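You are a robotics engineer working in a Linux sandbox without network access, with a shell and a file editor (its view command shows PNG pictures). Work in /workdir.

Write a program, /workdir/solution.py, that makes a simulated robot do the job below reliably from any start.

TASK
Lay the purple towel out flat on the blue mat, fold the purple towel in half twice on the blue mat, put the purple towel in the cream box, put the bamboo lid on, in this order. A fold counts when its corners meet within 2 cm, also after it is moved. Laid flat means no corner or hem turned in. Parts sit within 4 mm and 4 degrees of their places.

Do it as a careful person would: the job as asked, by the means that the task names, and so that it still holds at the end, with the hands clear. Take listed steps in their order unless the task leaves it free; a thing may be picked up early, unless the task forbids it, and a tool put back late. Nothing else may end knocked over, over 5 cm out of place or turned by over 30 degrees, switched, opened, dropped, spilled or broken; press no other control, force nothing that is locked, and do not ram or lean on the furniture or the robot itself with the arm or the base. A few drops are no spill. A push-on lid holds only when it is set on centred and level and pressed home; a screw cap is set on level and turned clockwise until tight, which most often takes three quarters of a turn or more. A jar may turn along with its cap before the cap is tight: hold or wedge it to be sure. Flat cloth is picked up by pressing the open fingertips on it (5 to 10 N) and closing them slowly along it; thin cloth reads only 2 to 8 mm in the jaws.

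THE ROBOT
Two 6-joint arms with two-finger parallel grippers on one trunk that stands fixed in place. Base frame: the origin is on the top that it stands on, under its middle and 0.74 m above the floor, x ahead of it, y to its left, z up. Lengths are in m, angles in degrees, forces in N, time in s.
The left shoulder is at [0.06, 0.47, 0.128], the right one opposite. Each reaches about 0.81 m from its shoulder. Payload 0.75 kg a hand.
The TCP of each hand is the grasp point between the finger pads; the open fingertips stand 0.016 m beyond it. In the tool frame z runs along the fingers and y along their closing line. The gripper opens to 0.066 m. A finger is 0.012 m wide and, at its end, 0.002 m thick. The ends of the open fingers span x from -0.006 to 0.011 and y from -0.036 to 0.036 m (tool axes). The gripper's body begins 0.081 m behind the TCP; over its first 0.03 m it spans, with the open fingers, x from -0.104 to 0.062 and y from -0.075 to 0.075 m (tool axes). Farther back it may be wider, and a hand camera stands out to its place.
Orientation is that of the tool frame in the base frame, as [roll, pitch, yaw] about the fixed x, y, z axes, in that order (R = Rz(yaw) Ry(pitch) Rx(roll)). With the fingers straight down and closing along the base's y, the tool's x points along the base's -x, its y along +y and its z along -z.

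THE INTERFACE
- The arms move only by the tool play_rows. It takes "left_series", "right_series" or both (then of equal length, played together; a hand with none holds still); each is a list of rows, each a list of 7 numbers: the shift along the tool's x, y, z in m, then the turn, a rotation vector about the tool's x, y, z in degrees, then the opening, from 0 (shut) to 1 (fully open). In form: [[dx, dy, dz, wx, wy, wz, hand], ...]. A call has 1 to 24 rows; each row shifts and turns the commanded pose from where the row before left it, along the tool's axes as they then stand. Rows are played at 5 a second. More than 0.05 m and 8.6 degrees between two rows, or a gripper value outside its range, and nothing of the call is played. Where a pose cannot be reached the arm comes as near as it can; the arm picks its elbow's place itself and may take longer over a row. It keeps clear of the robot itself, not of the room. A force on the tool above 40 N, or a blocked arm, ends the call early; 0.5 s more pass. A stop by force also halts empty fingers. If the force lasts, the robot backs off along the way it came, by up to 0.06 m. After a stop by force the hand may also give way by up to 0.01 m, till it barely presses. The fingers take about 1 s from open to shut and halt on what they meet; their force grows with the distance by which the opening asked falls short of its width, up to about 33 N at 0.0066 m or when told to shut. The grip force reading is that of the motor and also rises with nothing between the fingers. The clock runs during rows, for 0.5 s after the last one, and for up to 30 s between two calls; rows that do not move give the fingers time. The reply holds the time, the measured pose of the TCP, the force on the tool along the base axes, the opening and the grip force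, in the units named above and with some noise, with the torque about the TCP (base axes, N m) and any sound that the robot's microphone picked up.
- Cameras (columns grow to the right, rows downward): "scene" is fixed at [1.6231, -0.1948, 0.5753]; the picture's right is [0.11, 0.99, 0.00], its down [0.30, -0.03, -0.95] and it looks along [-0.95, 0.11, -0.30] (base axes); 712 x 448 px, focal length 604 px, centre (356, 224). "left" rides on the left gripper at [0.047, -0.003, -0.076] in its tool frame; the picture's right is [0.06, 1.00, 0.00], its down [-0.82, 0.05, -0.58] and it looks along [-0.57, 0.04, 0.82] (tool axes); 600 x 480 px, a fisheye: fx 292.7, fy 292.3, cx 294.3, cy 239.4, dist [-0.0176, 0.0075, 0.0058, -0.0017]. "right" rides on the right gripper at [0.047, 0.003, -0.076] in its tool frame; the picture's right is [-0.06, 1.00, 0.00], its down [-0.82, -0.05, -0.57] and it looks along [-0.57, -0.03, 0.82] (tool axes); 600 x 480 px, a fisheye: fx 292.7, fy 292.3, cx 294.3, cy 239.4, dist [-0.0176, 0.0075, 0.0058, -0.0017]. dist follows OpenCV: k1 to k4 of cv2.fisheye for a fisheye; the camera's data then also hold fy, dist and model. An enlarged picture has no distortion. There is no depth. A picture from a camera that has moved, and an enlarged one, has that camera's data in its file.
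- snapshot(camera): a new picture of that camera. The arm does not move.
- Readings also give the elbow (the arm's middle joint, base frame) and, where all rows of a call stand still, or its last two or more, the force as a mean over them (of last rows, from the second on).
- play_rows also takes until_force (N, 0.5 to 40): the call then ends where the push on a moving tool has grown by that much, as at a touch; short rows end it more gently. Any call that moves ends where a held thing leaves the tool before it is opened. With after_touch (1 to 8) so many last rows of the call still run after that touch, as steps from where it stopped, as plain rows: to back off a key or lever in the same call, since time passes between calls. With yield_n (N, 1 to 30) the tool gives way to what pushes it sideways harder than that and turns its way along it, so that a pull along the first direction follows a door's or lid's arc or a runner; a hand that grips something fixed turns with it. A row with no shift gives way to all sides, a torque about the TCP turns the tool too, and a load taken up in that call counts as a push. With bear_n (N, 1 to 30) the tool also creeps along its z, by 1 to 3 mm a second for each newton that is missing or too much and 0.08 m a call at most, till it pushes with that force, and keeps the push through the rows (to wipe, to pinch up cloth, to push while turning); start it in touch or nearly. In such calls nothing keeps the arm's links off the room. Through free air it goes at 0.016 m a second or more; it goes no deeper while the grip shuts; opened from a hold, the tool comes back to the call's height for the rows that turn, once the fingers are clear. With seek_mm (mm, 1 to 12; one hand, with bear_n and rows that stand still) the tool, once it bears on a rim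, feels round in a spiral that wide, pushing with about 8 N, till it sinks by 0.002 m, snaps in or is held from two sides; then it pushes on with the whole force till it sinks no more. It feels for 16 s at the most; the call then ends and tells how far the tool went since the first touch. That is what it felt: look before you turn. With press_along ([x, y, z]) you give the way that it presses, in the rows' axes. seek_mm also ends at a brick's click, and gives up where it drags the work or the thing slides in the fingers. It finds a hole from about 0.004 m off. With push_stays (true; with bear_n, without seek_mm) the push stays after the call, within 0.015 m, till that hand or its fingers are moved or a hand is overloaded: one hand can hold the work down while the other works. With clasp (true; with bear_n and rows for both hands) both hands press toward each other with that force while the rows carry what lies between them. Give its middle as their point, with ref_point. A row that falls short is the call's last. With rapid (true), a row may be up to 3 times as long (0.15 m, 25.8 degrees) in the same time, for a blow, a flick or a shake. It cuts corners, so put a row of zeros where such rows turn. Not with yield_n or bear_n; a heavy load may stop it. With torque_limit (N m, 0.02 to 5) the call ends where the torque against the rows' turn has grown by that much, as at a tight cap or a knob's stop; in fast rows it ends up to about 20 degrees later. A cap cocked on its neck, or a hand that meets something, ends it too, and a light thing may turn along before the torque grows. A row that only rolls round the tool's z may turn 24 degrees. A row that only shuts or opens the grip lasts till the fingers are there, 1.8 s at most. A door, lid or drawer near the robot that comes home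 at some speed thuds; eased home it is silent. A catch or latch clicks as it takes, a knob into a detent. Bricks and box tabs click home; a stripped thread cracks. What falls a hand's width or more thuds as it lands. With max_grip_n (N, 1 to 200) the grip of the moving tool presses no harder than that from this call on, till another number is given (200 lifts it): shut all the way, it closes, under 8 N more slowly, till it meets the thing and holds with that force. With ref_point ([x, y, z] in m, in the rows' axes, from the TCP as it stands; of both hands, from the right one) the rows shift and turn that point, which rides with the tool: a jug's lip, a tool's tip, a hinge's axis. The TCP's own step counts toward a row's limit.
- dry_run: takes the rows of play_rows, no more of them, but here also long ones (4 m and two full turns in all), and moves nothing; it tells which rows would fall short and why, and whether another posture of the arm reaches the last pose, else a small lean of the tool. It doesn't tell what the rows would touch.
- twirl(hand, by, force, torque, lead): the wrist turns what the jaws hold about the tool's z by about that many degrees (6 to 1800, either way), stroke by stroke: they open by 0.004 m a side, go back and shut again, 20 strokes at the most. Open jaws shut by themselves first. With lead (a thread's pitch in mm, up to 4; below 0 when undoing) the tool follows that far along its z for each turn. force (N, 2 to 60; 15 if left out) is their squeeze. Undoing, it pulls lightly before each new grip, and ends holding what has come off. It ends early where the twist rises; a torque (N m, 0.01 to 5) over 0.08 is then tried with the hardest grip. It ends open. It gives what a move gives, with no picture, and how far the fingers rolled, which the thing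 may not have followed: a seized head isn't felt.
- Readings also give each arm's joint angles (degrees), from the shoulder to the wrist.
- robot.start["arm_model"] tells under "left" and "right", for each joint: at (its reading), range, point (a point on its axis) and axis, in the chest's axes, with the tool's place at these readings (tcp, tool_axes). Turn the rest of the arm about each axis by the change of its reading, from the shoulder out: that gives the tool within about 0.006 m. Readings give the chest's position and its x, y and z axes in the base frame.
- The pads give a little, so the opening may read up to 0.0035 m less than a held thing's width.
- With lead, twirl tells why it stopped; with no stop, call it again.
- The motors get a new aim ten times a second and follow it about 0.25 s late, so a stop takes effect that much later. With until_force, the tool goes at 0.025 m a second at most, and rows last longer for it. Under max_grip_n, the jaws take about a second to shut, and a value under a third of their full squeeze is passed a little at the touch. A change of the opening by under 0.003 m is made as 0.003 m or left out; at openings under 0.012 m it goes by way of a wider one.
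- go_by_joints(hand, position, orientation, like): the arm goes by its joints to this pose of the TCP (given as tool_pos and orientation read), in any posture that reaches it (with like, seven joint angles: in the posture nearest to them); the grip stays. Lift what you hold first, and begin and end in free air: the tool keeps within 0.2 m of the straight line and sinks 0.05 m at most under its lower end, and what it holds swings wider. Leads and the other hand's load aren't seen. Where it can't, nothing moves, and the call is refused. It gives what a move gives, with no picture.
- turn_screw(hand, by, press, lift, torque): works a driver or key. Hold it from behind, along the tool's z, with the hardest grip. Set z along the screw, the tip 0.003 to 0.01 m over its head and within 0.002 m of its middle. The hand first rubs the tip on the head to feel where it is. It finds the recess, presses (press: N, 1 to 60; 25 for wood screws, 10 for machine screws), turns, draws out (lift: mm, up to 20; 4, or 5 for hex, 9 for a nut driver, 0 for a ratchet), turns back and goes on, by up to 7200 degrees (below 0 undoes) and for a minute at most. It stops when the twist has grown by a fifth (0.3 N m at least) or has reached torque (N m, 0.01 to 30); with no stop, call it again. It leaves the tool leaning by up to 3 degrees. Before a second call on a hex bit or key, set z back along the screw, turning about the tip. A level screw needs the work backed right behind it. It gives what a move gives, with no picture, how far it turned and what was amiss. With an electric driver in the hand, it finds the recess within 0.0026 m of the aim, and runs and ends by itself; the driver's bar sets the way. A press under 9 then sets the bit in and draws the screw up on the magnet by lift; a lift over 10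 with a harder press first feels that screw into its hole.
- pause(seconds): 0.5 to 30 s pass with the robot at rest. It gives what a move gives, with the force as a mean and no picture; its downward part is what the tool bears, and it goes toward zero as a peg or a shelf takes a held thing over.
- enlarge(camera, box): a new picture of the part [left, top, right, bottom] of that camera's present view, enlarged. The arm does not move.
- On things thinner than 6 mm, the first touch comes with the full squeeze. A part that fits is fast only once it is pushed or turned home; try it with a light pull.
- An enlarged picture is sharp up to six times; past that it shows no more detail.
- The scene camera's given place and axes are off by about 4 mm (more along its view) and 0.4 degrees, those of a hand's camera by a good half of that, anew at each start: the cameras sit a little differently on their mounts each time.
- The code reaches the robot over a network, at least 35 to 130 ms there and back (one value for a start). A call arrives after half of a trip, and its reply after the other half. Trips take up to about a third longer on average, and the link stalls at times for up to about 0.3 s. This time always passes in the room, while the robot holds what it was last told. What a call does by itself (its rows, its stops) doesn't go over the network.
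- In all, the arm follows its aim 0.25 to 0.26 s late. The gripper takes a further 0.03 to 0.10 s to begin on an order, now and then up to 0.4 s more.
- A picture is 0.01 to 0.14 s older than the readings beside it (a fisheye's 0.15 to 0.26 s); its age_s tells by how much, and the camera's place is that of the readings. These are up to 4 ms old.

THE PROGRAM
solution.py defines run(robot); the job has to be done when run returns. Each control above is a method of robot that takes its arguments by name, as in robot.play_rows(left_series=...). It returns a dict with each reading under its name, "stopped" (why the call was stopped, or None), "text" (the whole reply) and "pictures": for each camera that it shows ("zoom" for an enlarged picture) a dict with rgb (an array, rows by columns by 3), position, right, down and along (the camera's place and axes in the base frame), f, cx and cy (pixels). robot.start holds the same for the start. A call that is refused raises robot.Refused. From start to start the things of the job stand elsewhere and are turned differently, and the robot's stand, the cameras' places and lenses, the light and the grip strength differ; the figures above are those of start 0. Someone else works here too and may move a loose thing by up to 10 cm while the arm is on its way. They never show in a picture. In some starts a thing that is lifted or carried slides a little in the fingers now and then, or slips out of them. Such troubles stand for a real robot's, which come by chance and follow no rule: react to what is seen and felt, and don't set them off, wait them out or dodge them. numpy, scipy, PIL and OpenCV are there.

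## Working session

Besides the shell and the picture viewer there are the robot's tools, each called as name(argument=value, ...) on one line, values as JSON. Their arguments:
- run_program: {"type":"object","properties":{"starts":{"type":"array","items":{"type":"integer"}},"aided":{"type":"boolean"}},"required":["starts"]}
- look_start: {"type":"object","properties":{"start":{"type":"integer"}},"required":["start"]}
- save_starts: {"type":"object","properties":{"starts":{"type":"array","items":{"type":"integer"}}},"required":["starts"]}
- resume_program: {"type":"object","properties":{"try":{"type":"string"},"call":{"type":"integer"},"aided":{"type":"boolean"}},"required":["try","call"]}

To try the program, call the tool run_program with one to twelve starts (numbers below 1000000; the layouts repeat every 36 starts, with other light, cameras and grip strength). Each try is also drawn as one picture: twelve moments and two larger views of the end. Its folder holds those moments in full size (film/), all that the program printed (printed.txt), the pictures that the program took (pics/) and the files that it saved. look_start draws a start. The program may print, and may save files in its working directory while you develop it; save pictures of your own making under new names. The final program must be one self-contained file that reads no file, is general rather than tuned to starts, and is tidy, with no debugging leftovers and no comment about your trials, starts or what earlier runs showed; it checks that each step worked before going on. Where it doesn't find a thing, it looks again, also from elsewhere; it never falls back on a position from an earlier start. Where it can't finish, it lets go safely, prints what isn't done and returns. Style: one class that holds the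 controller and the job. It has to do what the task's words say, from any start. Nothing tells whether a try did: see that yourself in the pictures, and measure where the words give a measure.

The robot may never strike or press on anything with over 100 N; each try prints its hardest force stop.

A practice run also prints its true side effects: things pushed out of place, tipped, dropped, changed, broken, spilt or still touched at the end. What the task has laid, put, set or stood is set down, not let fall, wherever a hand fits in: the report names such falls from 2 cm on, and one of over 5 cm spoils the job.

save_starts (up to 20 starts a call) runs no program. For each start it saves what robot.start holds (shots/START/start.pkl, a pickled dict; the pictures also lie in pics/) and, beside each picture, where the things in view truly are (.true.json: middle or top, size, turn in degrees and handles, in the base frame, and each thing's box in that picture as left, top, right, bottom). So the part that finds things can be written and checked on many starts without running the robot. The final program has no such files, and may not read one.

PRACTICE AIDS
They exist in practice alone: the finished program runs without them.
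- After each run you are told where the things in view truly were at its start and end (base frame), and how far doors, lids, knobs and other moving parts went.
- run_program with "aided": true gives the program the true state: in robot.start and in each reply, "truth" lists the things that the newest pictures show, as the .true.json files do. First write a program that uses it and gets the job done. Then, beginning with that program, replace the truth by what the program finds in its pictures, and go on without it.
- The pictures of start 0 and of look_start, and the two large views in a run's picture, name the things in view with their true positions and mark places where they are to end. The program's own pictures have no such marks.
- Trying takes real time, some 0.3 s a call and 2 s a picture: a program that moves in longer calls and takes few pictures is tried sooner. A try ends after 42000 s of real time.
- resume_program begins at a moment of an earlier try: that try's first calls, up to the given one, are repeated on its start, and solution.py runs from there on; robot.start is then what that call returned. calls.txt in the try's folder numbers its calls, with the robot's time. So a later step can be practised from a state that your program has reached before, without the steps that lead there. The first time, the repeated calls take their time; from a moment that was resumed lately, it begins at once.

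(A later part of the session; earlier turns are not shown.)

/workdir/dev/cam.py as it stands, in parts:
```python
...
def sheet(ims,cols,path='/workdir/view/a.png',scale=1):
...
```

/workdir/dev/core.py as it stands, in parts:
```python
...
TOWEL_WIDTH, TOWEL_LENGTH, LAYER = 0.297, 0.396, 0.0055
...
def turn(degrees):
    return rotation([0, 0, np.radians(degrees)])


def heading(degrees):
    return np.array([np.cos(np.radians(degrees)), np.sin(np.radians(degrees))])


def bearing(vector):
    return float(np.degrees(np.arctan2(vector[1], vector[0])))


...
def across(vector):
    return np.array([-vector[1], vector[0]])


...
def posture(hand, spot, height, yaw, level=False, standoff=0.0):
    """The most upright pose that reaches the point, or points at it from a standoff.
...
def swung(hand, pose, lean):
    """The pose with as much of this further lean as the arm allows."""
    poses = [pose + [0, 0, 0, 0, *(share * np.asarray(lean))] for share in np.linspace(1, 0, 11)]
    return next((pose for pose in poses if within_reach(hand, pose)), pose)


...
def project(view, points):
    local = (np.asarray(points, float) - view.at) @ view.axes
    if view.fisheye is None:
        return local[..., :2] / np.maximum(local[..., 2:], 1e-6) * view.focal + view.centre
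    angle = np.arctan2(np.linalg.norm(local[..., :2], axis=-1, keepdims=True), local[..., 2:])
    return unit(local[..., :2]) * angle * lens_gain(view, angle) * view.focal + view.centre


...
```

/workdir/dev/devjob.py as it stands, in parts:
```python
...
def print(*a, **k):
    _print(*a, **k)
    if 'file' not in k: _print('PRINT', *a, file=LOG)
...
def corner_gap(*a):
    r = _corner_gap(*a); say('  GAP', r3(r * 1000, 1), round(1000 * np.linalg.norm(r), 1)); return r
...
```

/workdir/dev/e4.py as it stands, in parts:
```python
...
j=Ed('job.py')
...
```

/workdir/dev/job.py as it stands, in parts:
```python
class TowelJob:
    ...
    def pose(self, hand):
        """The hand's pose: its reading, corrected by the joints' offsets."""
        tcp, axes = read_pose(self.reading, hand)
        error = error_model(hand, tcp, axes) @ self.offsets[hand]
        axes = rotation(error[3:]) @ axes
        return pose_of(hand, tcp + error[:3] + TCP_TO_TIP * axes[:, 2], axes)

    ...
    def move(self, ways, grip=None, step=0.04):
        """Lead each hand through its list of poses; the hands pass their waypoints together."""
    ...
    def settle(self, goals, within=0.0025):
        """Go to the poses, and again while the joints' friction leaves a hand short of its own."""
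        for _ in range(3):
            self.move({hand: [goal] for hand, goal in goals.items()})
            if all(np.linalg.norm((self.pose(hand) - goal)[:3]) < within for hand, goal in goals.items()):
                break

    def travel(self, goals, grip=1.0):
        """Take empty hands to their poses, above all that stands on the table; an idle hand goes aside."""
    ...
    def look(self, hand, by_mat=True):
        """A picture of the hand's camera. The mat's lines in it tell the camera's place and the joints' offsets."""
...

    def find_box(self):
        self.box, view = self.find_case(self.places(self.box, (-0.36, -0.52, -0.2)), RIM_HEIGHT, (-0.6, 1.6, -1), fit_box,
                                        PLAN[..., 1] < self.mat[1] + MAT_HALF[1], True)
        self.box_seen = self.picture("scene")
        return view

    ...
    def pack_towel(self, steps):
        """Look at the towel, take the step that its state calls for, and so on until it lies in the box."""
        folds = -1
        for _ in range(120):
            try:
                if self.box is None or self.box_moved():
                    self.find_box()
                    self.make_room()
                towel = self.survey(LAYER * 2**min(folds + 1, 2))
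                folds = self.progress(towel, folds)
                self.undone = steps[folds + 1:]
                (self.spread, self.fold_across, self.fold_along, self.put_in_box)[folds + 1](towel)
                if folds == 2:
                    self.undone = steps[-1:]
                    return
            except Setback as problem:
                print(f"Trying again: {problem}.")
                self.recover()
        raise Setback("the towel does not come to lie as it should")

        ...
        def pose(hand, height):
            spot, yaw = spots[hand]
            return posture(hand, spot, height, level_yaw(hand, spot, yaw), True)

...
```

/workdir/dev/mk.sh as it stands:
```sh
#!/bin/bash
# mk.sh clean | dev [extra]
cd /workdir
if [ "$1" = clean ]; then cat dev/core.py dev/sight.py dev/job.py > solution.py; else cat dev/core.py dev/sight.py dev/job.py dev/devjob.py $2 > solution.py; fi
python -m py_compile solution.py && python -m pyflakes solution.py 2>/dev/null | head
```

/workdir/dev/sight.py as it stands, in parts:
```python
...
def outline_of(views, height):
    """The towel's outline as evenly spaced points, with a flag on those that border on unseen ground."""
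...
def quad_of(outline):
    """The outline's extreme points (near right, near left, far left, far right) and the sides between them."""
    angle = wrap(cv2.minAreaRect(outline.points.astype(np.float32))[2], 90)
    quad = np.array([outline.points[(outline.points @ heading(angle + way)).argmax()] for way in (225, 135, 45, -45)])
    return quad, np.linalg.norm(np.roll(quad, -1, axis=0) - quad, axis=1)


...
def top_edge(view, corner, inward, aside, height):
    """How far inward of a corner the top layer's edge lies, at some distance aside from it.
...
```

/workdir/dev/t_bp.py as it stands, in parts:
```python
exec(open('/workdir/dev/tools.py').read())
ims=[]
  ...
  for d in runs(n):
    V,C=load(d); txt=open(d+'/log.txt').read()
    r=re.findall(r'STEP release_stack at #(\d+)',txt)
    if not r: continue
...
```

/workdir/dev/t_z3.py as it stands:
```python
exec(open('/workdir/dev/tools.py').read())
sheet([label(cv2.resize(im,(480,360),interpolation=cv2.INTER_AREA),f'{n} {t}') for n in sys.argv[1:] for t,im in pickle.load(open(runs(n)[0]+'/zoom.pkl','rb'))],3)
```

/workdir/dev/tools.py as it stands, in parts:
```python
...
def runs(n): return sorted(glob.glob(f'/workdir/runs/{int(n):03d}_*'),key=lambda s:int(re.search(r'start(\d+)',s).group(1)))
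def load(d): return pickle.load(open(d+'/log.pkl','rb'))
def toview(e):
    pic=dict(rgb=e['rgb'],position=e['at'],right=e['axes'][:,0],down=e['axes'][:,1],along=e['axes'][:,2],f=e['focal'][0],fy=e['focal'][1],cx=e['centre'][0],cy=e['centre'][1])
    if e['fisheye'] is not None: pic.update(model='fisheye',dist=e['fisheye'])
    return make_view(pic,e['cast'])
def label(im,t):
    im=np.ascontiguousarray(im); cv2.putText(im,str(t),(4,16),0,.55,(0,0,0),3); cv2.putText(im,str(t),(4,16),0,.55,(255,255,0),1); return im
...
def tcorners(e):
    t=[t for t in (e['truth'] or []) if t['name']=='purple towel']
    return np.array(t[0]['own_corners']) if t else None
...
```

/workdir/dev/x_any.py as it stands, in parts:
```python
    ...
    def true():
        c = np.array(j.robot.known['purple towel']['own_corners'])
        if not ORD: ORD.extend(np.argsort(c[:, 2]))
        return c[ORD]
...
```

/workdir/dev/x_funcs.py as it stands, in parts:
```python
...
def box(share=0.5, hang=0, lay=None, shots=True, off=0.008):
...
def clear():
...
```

View /workdir/view/a.png

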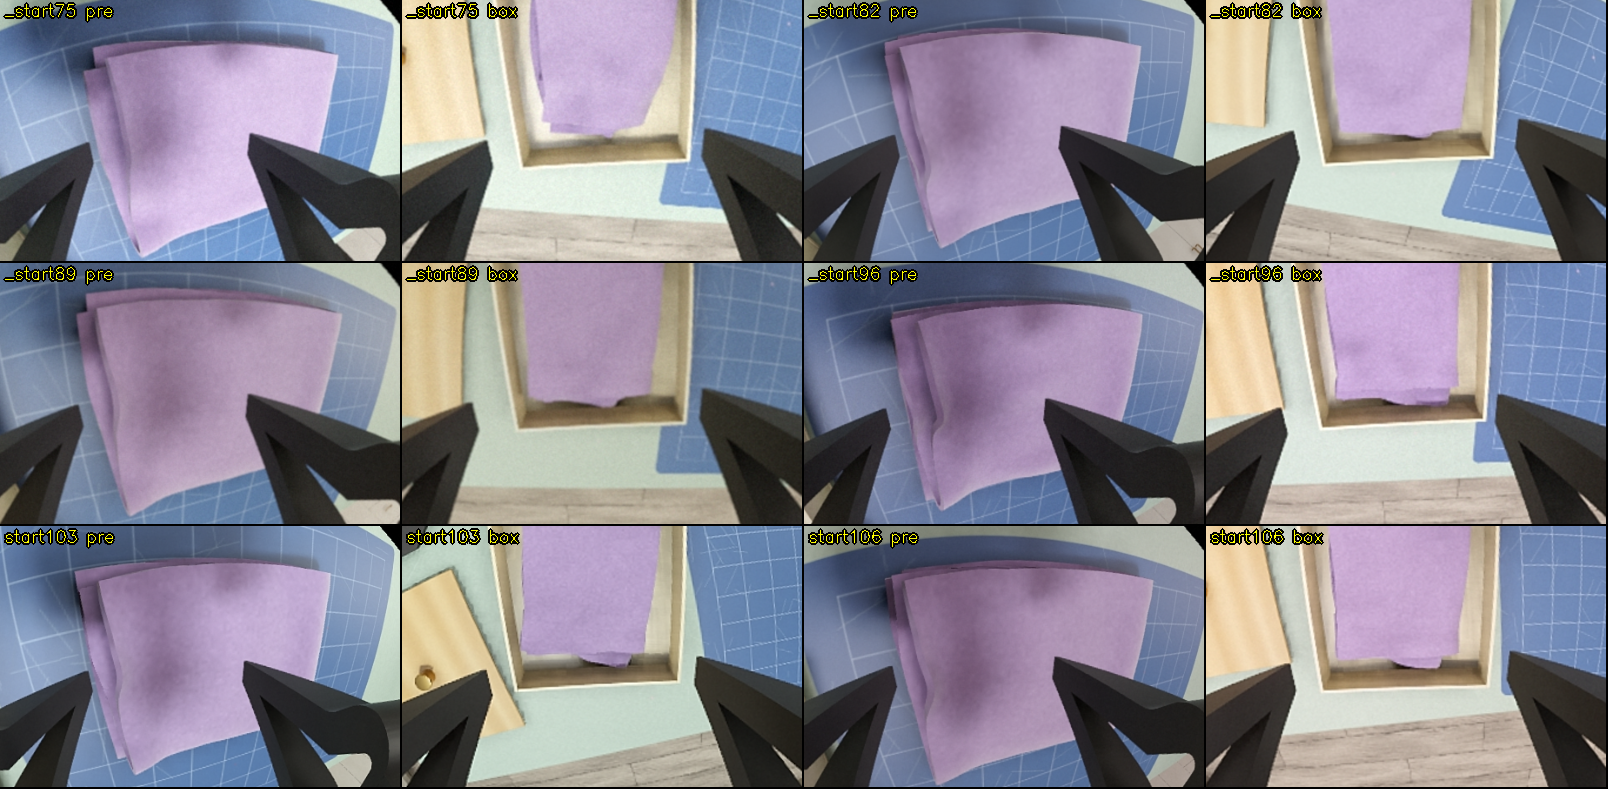

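```bash
cd /workdir/dev; cat > t_bq.py <<'E'
exec(open('/workdir/dev/tools.py').read())
f=lambda a: str((np.asarray(a)*1000).round().astype(int).tolist()).replace(', ',' ')
ims=[]
for n in sys.argv[1:]:
  for d in runs(n):
    V,C=load(d); txt=open(d+'/log.txt').read()
    r=re.findall(r'STEP release_stack at #(\d+)',txt)
    if not r: continue
    b=int(r[0]); post=[v for v in V if v['call']>b and v['name']=='right' and v['step'] in ('find_box','put_in_box') and v['call']<b+16]
    e=post[0]; t=outline_of([toview(e)],0.026); box=post[-1]['box']; R=turn(box[3])[:2,:2]; P=(t.points-box[:2])@R
    c=tcorners(e); c=c[np.argsort(c[:,2])]
    print(d[-8:],'outline in box',f(P.min(0)),f(P.max(0)),'corners',f((c[:,:2]-box[:2])@R),'rect',np.round(np.array(cv2.minAreaRect(t.points.astype(np.float32))[1])*1000),'area',round(t.area,4),'release',b)
    e=[v for v in post if v['step']=='put_in_box']; e=e[0] if e else post[0]; v=toview(e); im=e['rgb'].copy()
    for k,q in enumerate(project(v,c)): cv2.circle(im,(int(q[0]),int(q[1])),2,[(255,0,0),(255,200,0),(0,200,0),(0,0,255)][k],-1)
    q=project(v,c.mean(0)).astype(int); x,y=np.clip(q[0]-90,0,600-200),np.clip(q[1]-80,0,480-150)
    ims.append(label(cv2.resize(im[y:y+150,x:x+200],(400,300),interpolation=cv2.INTER_CUBIC),d[-8:]))
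sheet(ims,4)
E
python t_bq.py 116 118
```

```text
_start74 outline in box [-89 -72] [107 80] corners [[82 -50] [79 -71] [91 -62] [90 -68]] rect [195. 152.] area 0.0281 release 171
_start81 outline in box [-94 -70] [114 91] corners [[84 -68] [87 -68] [82 -64] [80 -63]] rect [148. 199.] area 0.027 release 156
_start88 outline in box [-91 -76] [108 86] corners [[87 -74] [93 -66] [70 -74] [92 -78]] rect [196. 151.] area 0.028 release 202
_start95 outline in box [-89 -79] [114 86] corners [[77 -82] [87 -84] [93 -76] [91 -80]] rect [150. 197.] area 0.0277 release 189
start109 outline in box [-91 -79] [109 81] corners [[98 -69] [106 -45] [104 -68] [102 -72]] rect [150. 196.] area 0.0279 release 173
_start75 outline in box [-105 -70] [103 90] corners [[86 -63] [81 -64] [80 -65] [95 -57]] rect [198. 152.] area 0.0263 release 150
_start82 outline in box [-89 -77] [107 77] corners [[92 -72] [80 -66] [95 -66] [90 -73]] rect [196. 149.] area 0.027 release 160
_start89 outline in box [-91 -82] [112 77] corners [[103 -65] [91 -77] [92 -71] [81 -76]] rect [200. 150.] area 0.0272 release 185
_start96 outline in box [-89 -77] [116 73] corners [[93 -78] [87 -85] [84 -82] [72 -79]] rect [146. 203.] area 0.0274 release 160
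start103 outline in box [-97 -87] [114 81] corners [[90 -78] [79 -91] [82 -83] [72 -86]] rect [149. 202.] area 0.0278 release 161
start106 outline in box [-95 -77] [113 81] corners [[79 -71] [80 -82] [79 -86] [77 -81]] rect [149. 204.] area 0.0277 release 170
```

View /workdir/view/a.png

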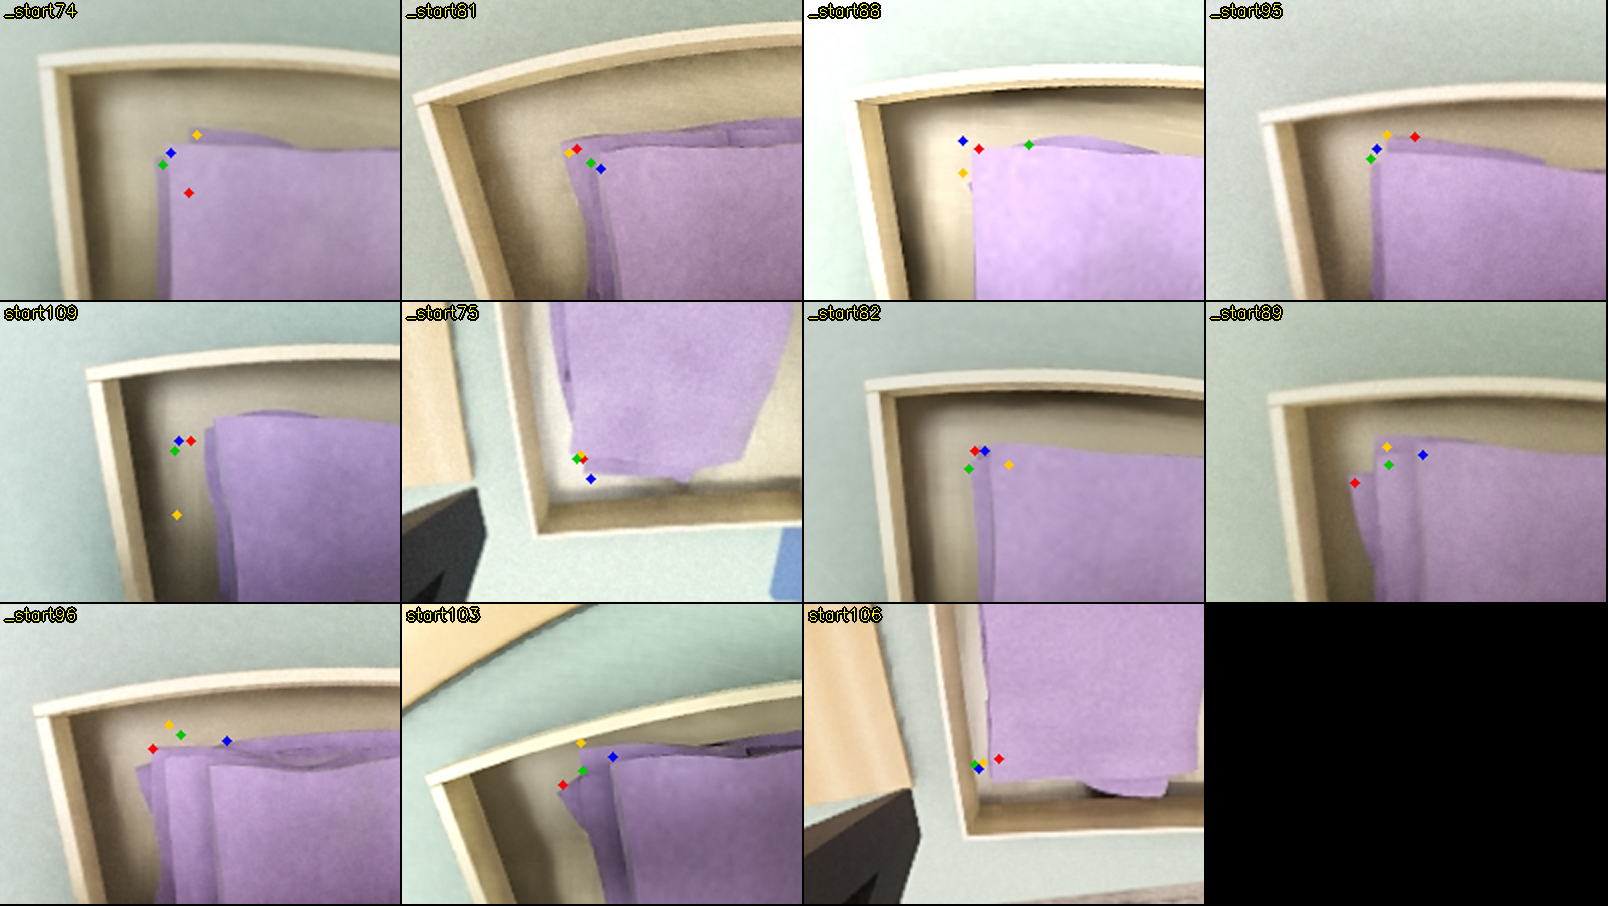

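```bash
cd /workdir/dev; cat >> x_funcs.py <<'E'
def inbox(tag):
    c = true(); R = turn(j.box[3])[:2, :2]; print(tag, 'corners', f((c[:, :2] - j.box[:2]) @ R), 'z', f(c[:, 2]), 'spread', round(1000 * np.linalg.norm(c[:, None, :2] - c[:, :2], axis=-1).max()), 'tip', f((j.pose('right')[:2] - j.box[:2]) @ R), f(j.pose('right')[2]), 'F', j.reading['right_contact_force'], 'box', j.robot.known['cream box']['centre'])
def measure():
    j.holding.clear(); v = j.find_box(); Z.append(('box', v.rgb[40:340, 100:500])); towel = outline_of([v], 0.004 + 4 * LAYER); quad = quad_of(towel)[0]
    ways = -np.array([-across(heading(j.box[3])), heading(j.box[3])])
    j.travel({'right': posture('right', quad[3] + [0.032, -0.015] @ ways, 0.095 + 4 * LAYER, bearing(ways[0]))})
    v = j.look('right'); Z.append(('close', v.rgb[20:260, 100:420])); pickle.dump(Z, open('zoom.pkl', 'wb'))
    gap = corner_gap(v, quad[3], ways, 0.026); print('gap', f(gap), 'corner', f((quad[3] - j.box[:2]) @ turn(j.box[3])[:2, :2])); inbox('seen')
    top = top_edge(v, quad[3], ways[1], 0.022 * ways[0], 0.026); print('top', f(top))
    return quad[3], ways, gap, top
def tamp(aside=0.018, z=0.007, lean=10, left=0.004, grip=0):
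    corner, ways, gap, top = measure(); out = -ways[1]
    start = corner + aside * ways[0] + (gap[1] - top + 0.015) * out; start -= max((start - j.box[:2]) @ out - 0.111, 0) * out
    end = corner + aside * ways[0] + (0.011 + left - top) * out
    def at(p, h): return swung('right', posture('right', p, h, j.box[3]), lean * out)
    j.travel({'right': at(start, 0.075)}, grip); j.settle({'right': at(start, 0.03)}, 0.002); j.move({'right': [at(start, z)]}, step=0.008); inbox('down')
    j.move({'right': [at(end, z)]}, step=0.003); inbox('pushed'); j.settle({'right': at(end, z)}, 0.002); inbox('settled')
    j.move({'right': [at(end + 0.006 * out, z + 0.004), at(end + 0.006 * out, 0.075)]}); inbox('up'); measure()
E
cat > plan.json <<'E'
[["118_start89/states/185_release_stack","tamp()"]]
E
echo 0 > k.txt; ./mk.sh dev dev/x_any.py
```

```text
(no output)
```

resume_program(try="118_start89", call=187, aided=true)

```text
start 89: the program ran to its end; ended at 287 s after 24 calls; force stops 0; side effects: none; picture: runs/119_start89/film.png
truly, at the start (base frame, m): purple towel middle [0.42, 0.399, 0.021], its own corners [[0.401, 0.322, 0.003], [0.536, 0.391, 0.01], [0.342, 0.484, 0.003], [0.422, 0.305, 0.048]], 31% lying open; blue mat top [0.385, 0.055, 0.0], turned 90.0 degrees; cream box top [0.336, -0.264, 0.005], turned 93.0 degrees; cream box middle [0.336, -0.264, 0.028], turned 93.0 degrees; bamboo lid middle [0.338, -0.518, 0.017], turned 81.0 degrees
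truly, at the end (base frame, m): purple towel middle [0.348, -0.27, 0.019], its own corners [[0.451, -0.339, 0.013], [0.441, -0.335, 0.019], [0.43, -0.34, 0.027], [0.446, -0.332, 0.008]], 25% lying open; blue mat top [0.385, 0.055, 0.0], turned 90.0 degrees; cream box top [0.344, -0.264, 0.005], turned 94.0 degrees; cream box middle [0.344, -0.264, 0.028], turned 94.0 degrees; bamboo lid middle [0.338, -0.518, 0.017], turned 81.0 degrees
VARIANT ['118_start89/states/185_release_stack', 'tamp()']
gap [-9 24] corner [91 -79]
seen corners [[103 -65] [91 -77] [92 -71] [82 -76]] z [8 12 21 39] spread 24 tip [103 -41] 127 F [-2.4, -0.4, 1.6] box [0.339, -0.264, 0.028]
top 8
down corners [[107 -64] [96 -78] [96 -71] [86 -75]] z [8 11 19 37] spread 24 tip [115 -57] 13 F [0.3, 0.9, 4.2] box [0.344, -0.264, 0.028]
pushed corners [[94 -68] [84 -82] [85 -75] [72 -80]] z [6 10 17 37] spread 25 tip [103 -61] 10 F [7.0, 2.6, 4.9] box [0.344, -0.264, 0.028]
settled corners [[90 -68] [80 -82] [81 -75] [69 -80]] z [6 10 17 37] spread 24 tip [99 -62] 9 F [1.8, -1.3, 12.7] box [0.344, -0.264, 0.028]
up corners [[99 -71] [96 -80] [74 -74] [67 -78]] z [9 17 58 56] spread 32 tip [92 -61] 51 F [-0.1, -0.5, -4.6] box [0.344, -0.264, 0.028]
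gap [-1 24] corner [95 -77]
seen corners [[92 -72] [97 -79] [87 -74] [76 -78]] z [8 13 19 27] spread 21 tip [107 -39] 129 F [-4.1, 0.8, -0.1] box [0.344, -0.264, 0.028]
top 17
```

```bash
cd /workdir/dev; python t_z3.py 119; grep -E "^    #[0-9]+ t" ../runs/119_start89/log.txt | cut -c1-130 | sed -n 1,14p
```

```text
    #1 t259.4 w4 n12 |r [0.3211, -0.2704, 0.3271] [-179.7, -2.3, -177.0] F[0.4, -1.4, -4.8] o0.0659 g0.1 
    #5 t264.2 w3 n14 |r [0.4452, -0.3023, 0.1426] [178.6, 1.2, -87.9] F[-3.8, -0.4, 1.0] o0.0659 g0.0 
    #8 t269.8 w4 n15 |r [0.4541, -0.3259, 0.0823] [179.4, 6.4, -178.4] F[8.5, 1.9, -2.0] o0.0 g22.9 
    #9 t270.5 w1 n1 |r [0.4538, -0.3239, 0.0521] [179.4, 9.0, -178.7] F[1.3, -0.3, 3.0] o0.0 g22.7 
    #10 t271.3 w1 n1 |r [0.4499, -0.3238, 0.0401] [179.9, 7.2, -178.7] F[-5.2, -2.8, 1.1] o0.0 g22.9 
    #11 t272.0 w2 n1 |r [0.4507, -0.3222, 0.0425] [179.8, 7.0, -178.6] F[-4.7, -1.4, 0.0] o0.0 g23.2 
    #12 t273.1 w5 n3 |r [0.4563, -0.3187, 0.027] [179.2, 8.1, -178.1] F[0.3, 0.9, 4.2] o0.0 g22.9 
    #13 t275.1 w11 n7 |r [0.4447, -0.3241, 0.0235] [179.0, 8.7, -178.7] F[7.0, 2.6, 4.9] o0.0 g23.8 
    #14 t275.9 w4 n1 |r [0.4422, -0.3251, 0.0234] [179.8, 8.2, -178.8] F[5.5, 1.3, 6.7] o0.0 g23.2 
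    #15 t276.6 w3 n1 |r [0.4412, -0.325, 0.0235] [179.8, 7.9, -178.9] F[3.7, 0.4, 10.3] o0.0 g23.0 
    #16 t277.3 w3 n1 |r [0.441, -0.3249, 0.0235] [179.8, 7.9, -178.5] F[1.8, -1.3, 12.7] o0.0 g22.9 
    #17 t278.5 w6 n3 |r [0.4347, -0.3236, 0.0657] [-179.7, 3.8, -178.6] F[-0.1, -0.5, -4.6] o0.0 g22.8 
    #18 t280.8 w5 n9 |r [0.3255, -0.2694, 0.3257] [-179.9, -2.6, -176.4] F[0.9, -0.1, -3.9] o0.0659 g0.1 
    #22 t285.6 w3 n14 |r [0.4559, -0.2987, 0.1443] [178.8, 1.2, -86.9] F[-3.2, 0.2, 0.0] o0.0659 g0.1 
```

View /workdir/view/a.png

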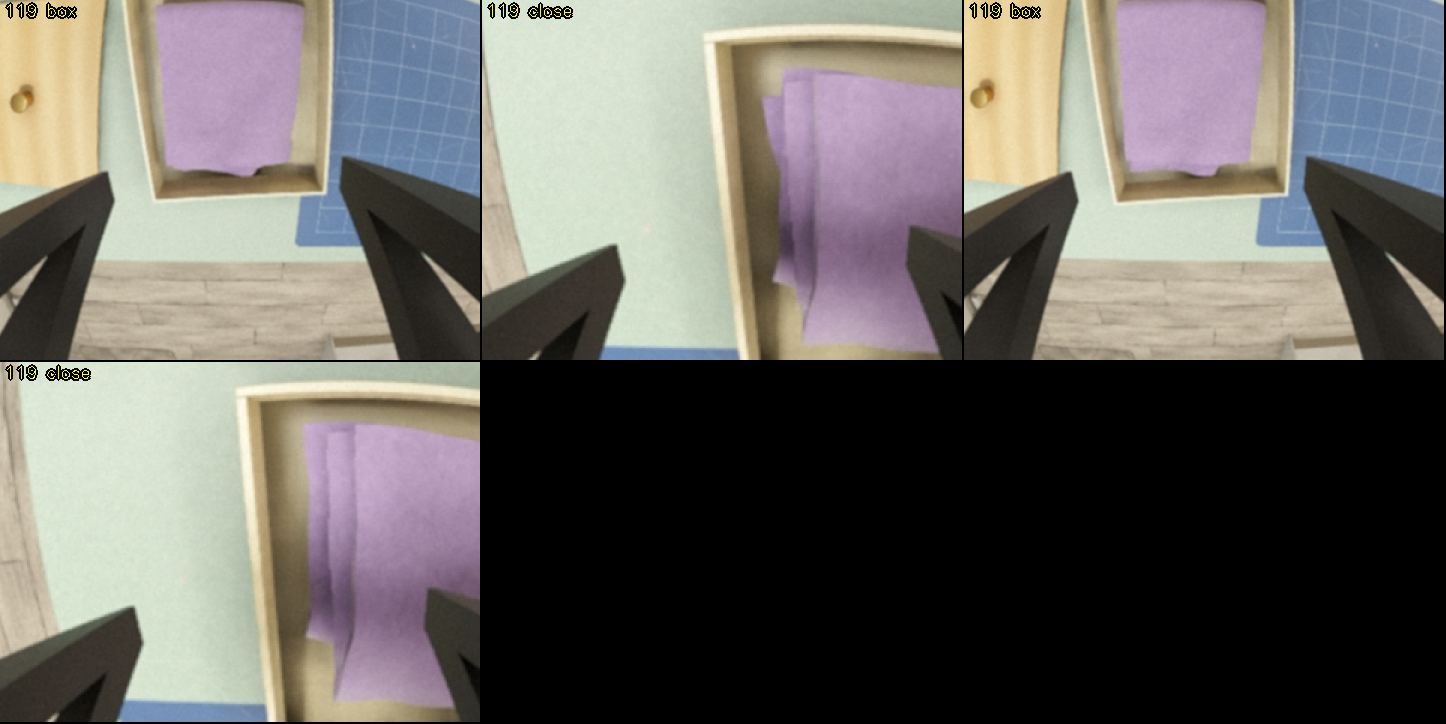

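```bash
cd /workdir; ls; ls dev | head -80; wc -l dev/core.py dev/sight.py dev/job.py; cat dev/mk.sh
```

```text
__pycache__
dev
pics
runs
shots
solution.py
start0
view
awb.py
base.py
cam.py
colstat.py
core.py
core_v10.py
core_v11.py
core_v12.py
core_v13.py
core_v14.py
core_v15.py
core_v16.py
core_v2.py
core_v5.py
core_v6.py
core_v7.py
core_v8.py
core_v9.py
devjob.py
e1.py
e2.py
e3.py
e4.py
e5.py
e6.py
e7.py
e_cal.py
ecommon.py
ed.py
fit0.py
g.pkl
job.py
job0.py
job_closed.py
job_v1.py
job_v10.py
job_v11.py
job_v12.py
job_v13.py
job_v14.py
job_v15.py
job_v16.py
job_v2.py
job_v3.py
job_v4.py
job_v5.py
job_v6.py
job_v7.py
job_v8.py
job_v9.py
k.txt
mk.sh
mkstate.py
plan.json
sight.py
sight_v10.py
sight_v11.py
sight_v12.py
sight_v2.py
sight_v5.py
sight_v6.py
sight_v7.py
sight_v8.py
sight_v9.py
sum.sh
t_a.py
t_all.py
t_box.py
t_box2.py
t_bp.py
t_bq.py
t_bx.py
t_cast.py
t_chk.py
t_cl.py
t_clean.py
t_dbl.py
t_dbl2.py
t_dbl3.py
t_edge.py
  410 dev/core.py
  264 dev/sight.py
  755 dev/job.py
 1429 total
#!/bin/bash
# mk.sh clean | dev [extra]
cd /workdir
if [ "$1" = clean ]; then cat dev/core.py dev/sight.py dev/job.py > solution.py; else cat dev/core.py dev/sight.py dev/job.py dev/devjob.py $2 > solution.py; fi
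python -m py_compile solution.py && python -m pyflakes solution.py 2>/dev/null | head
```

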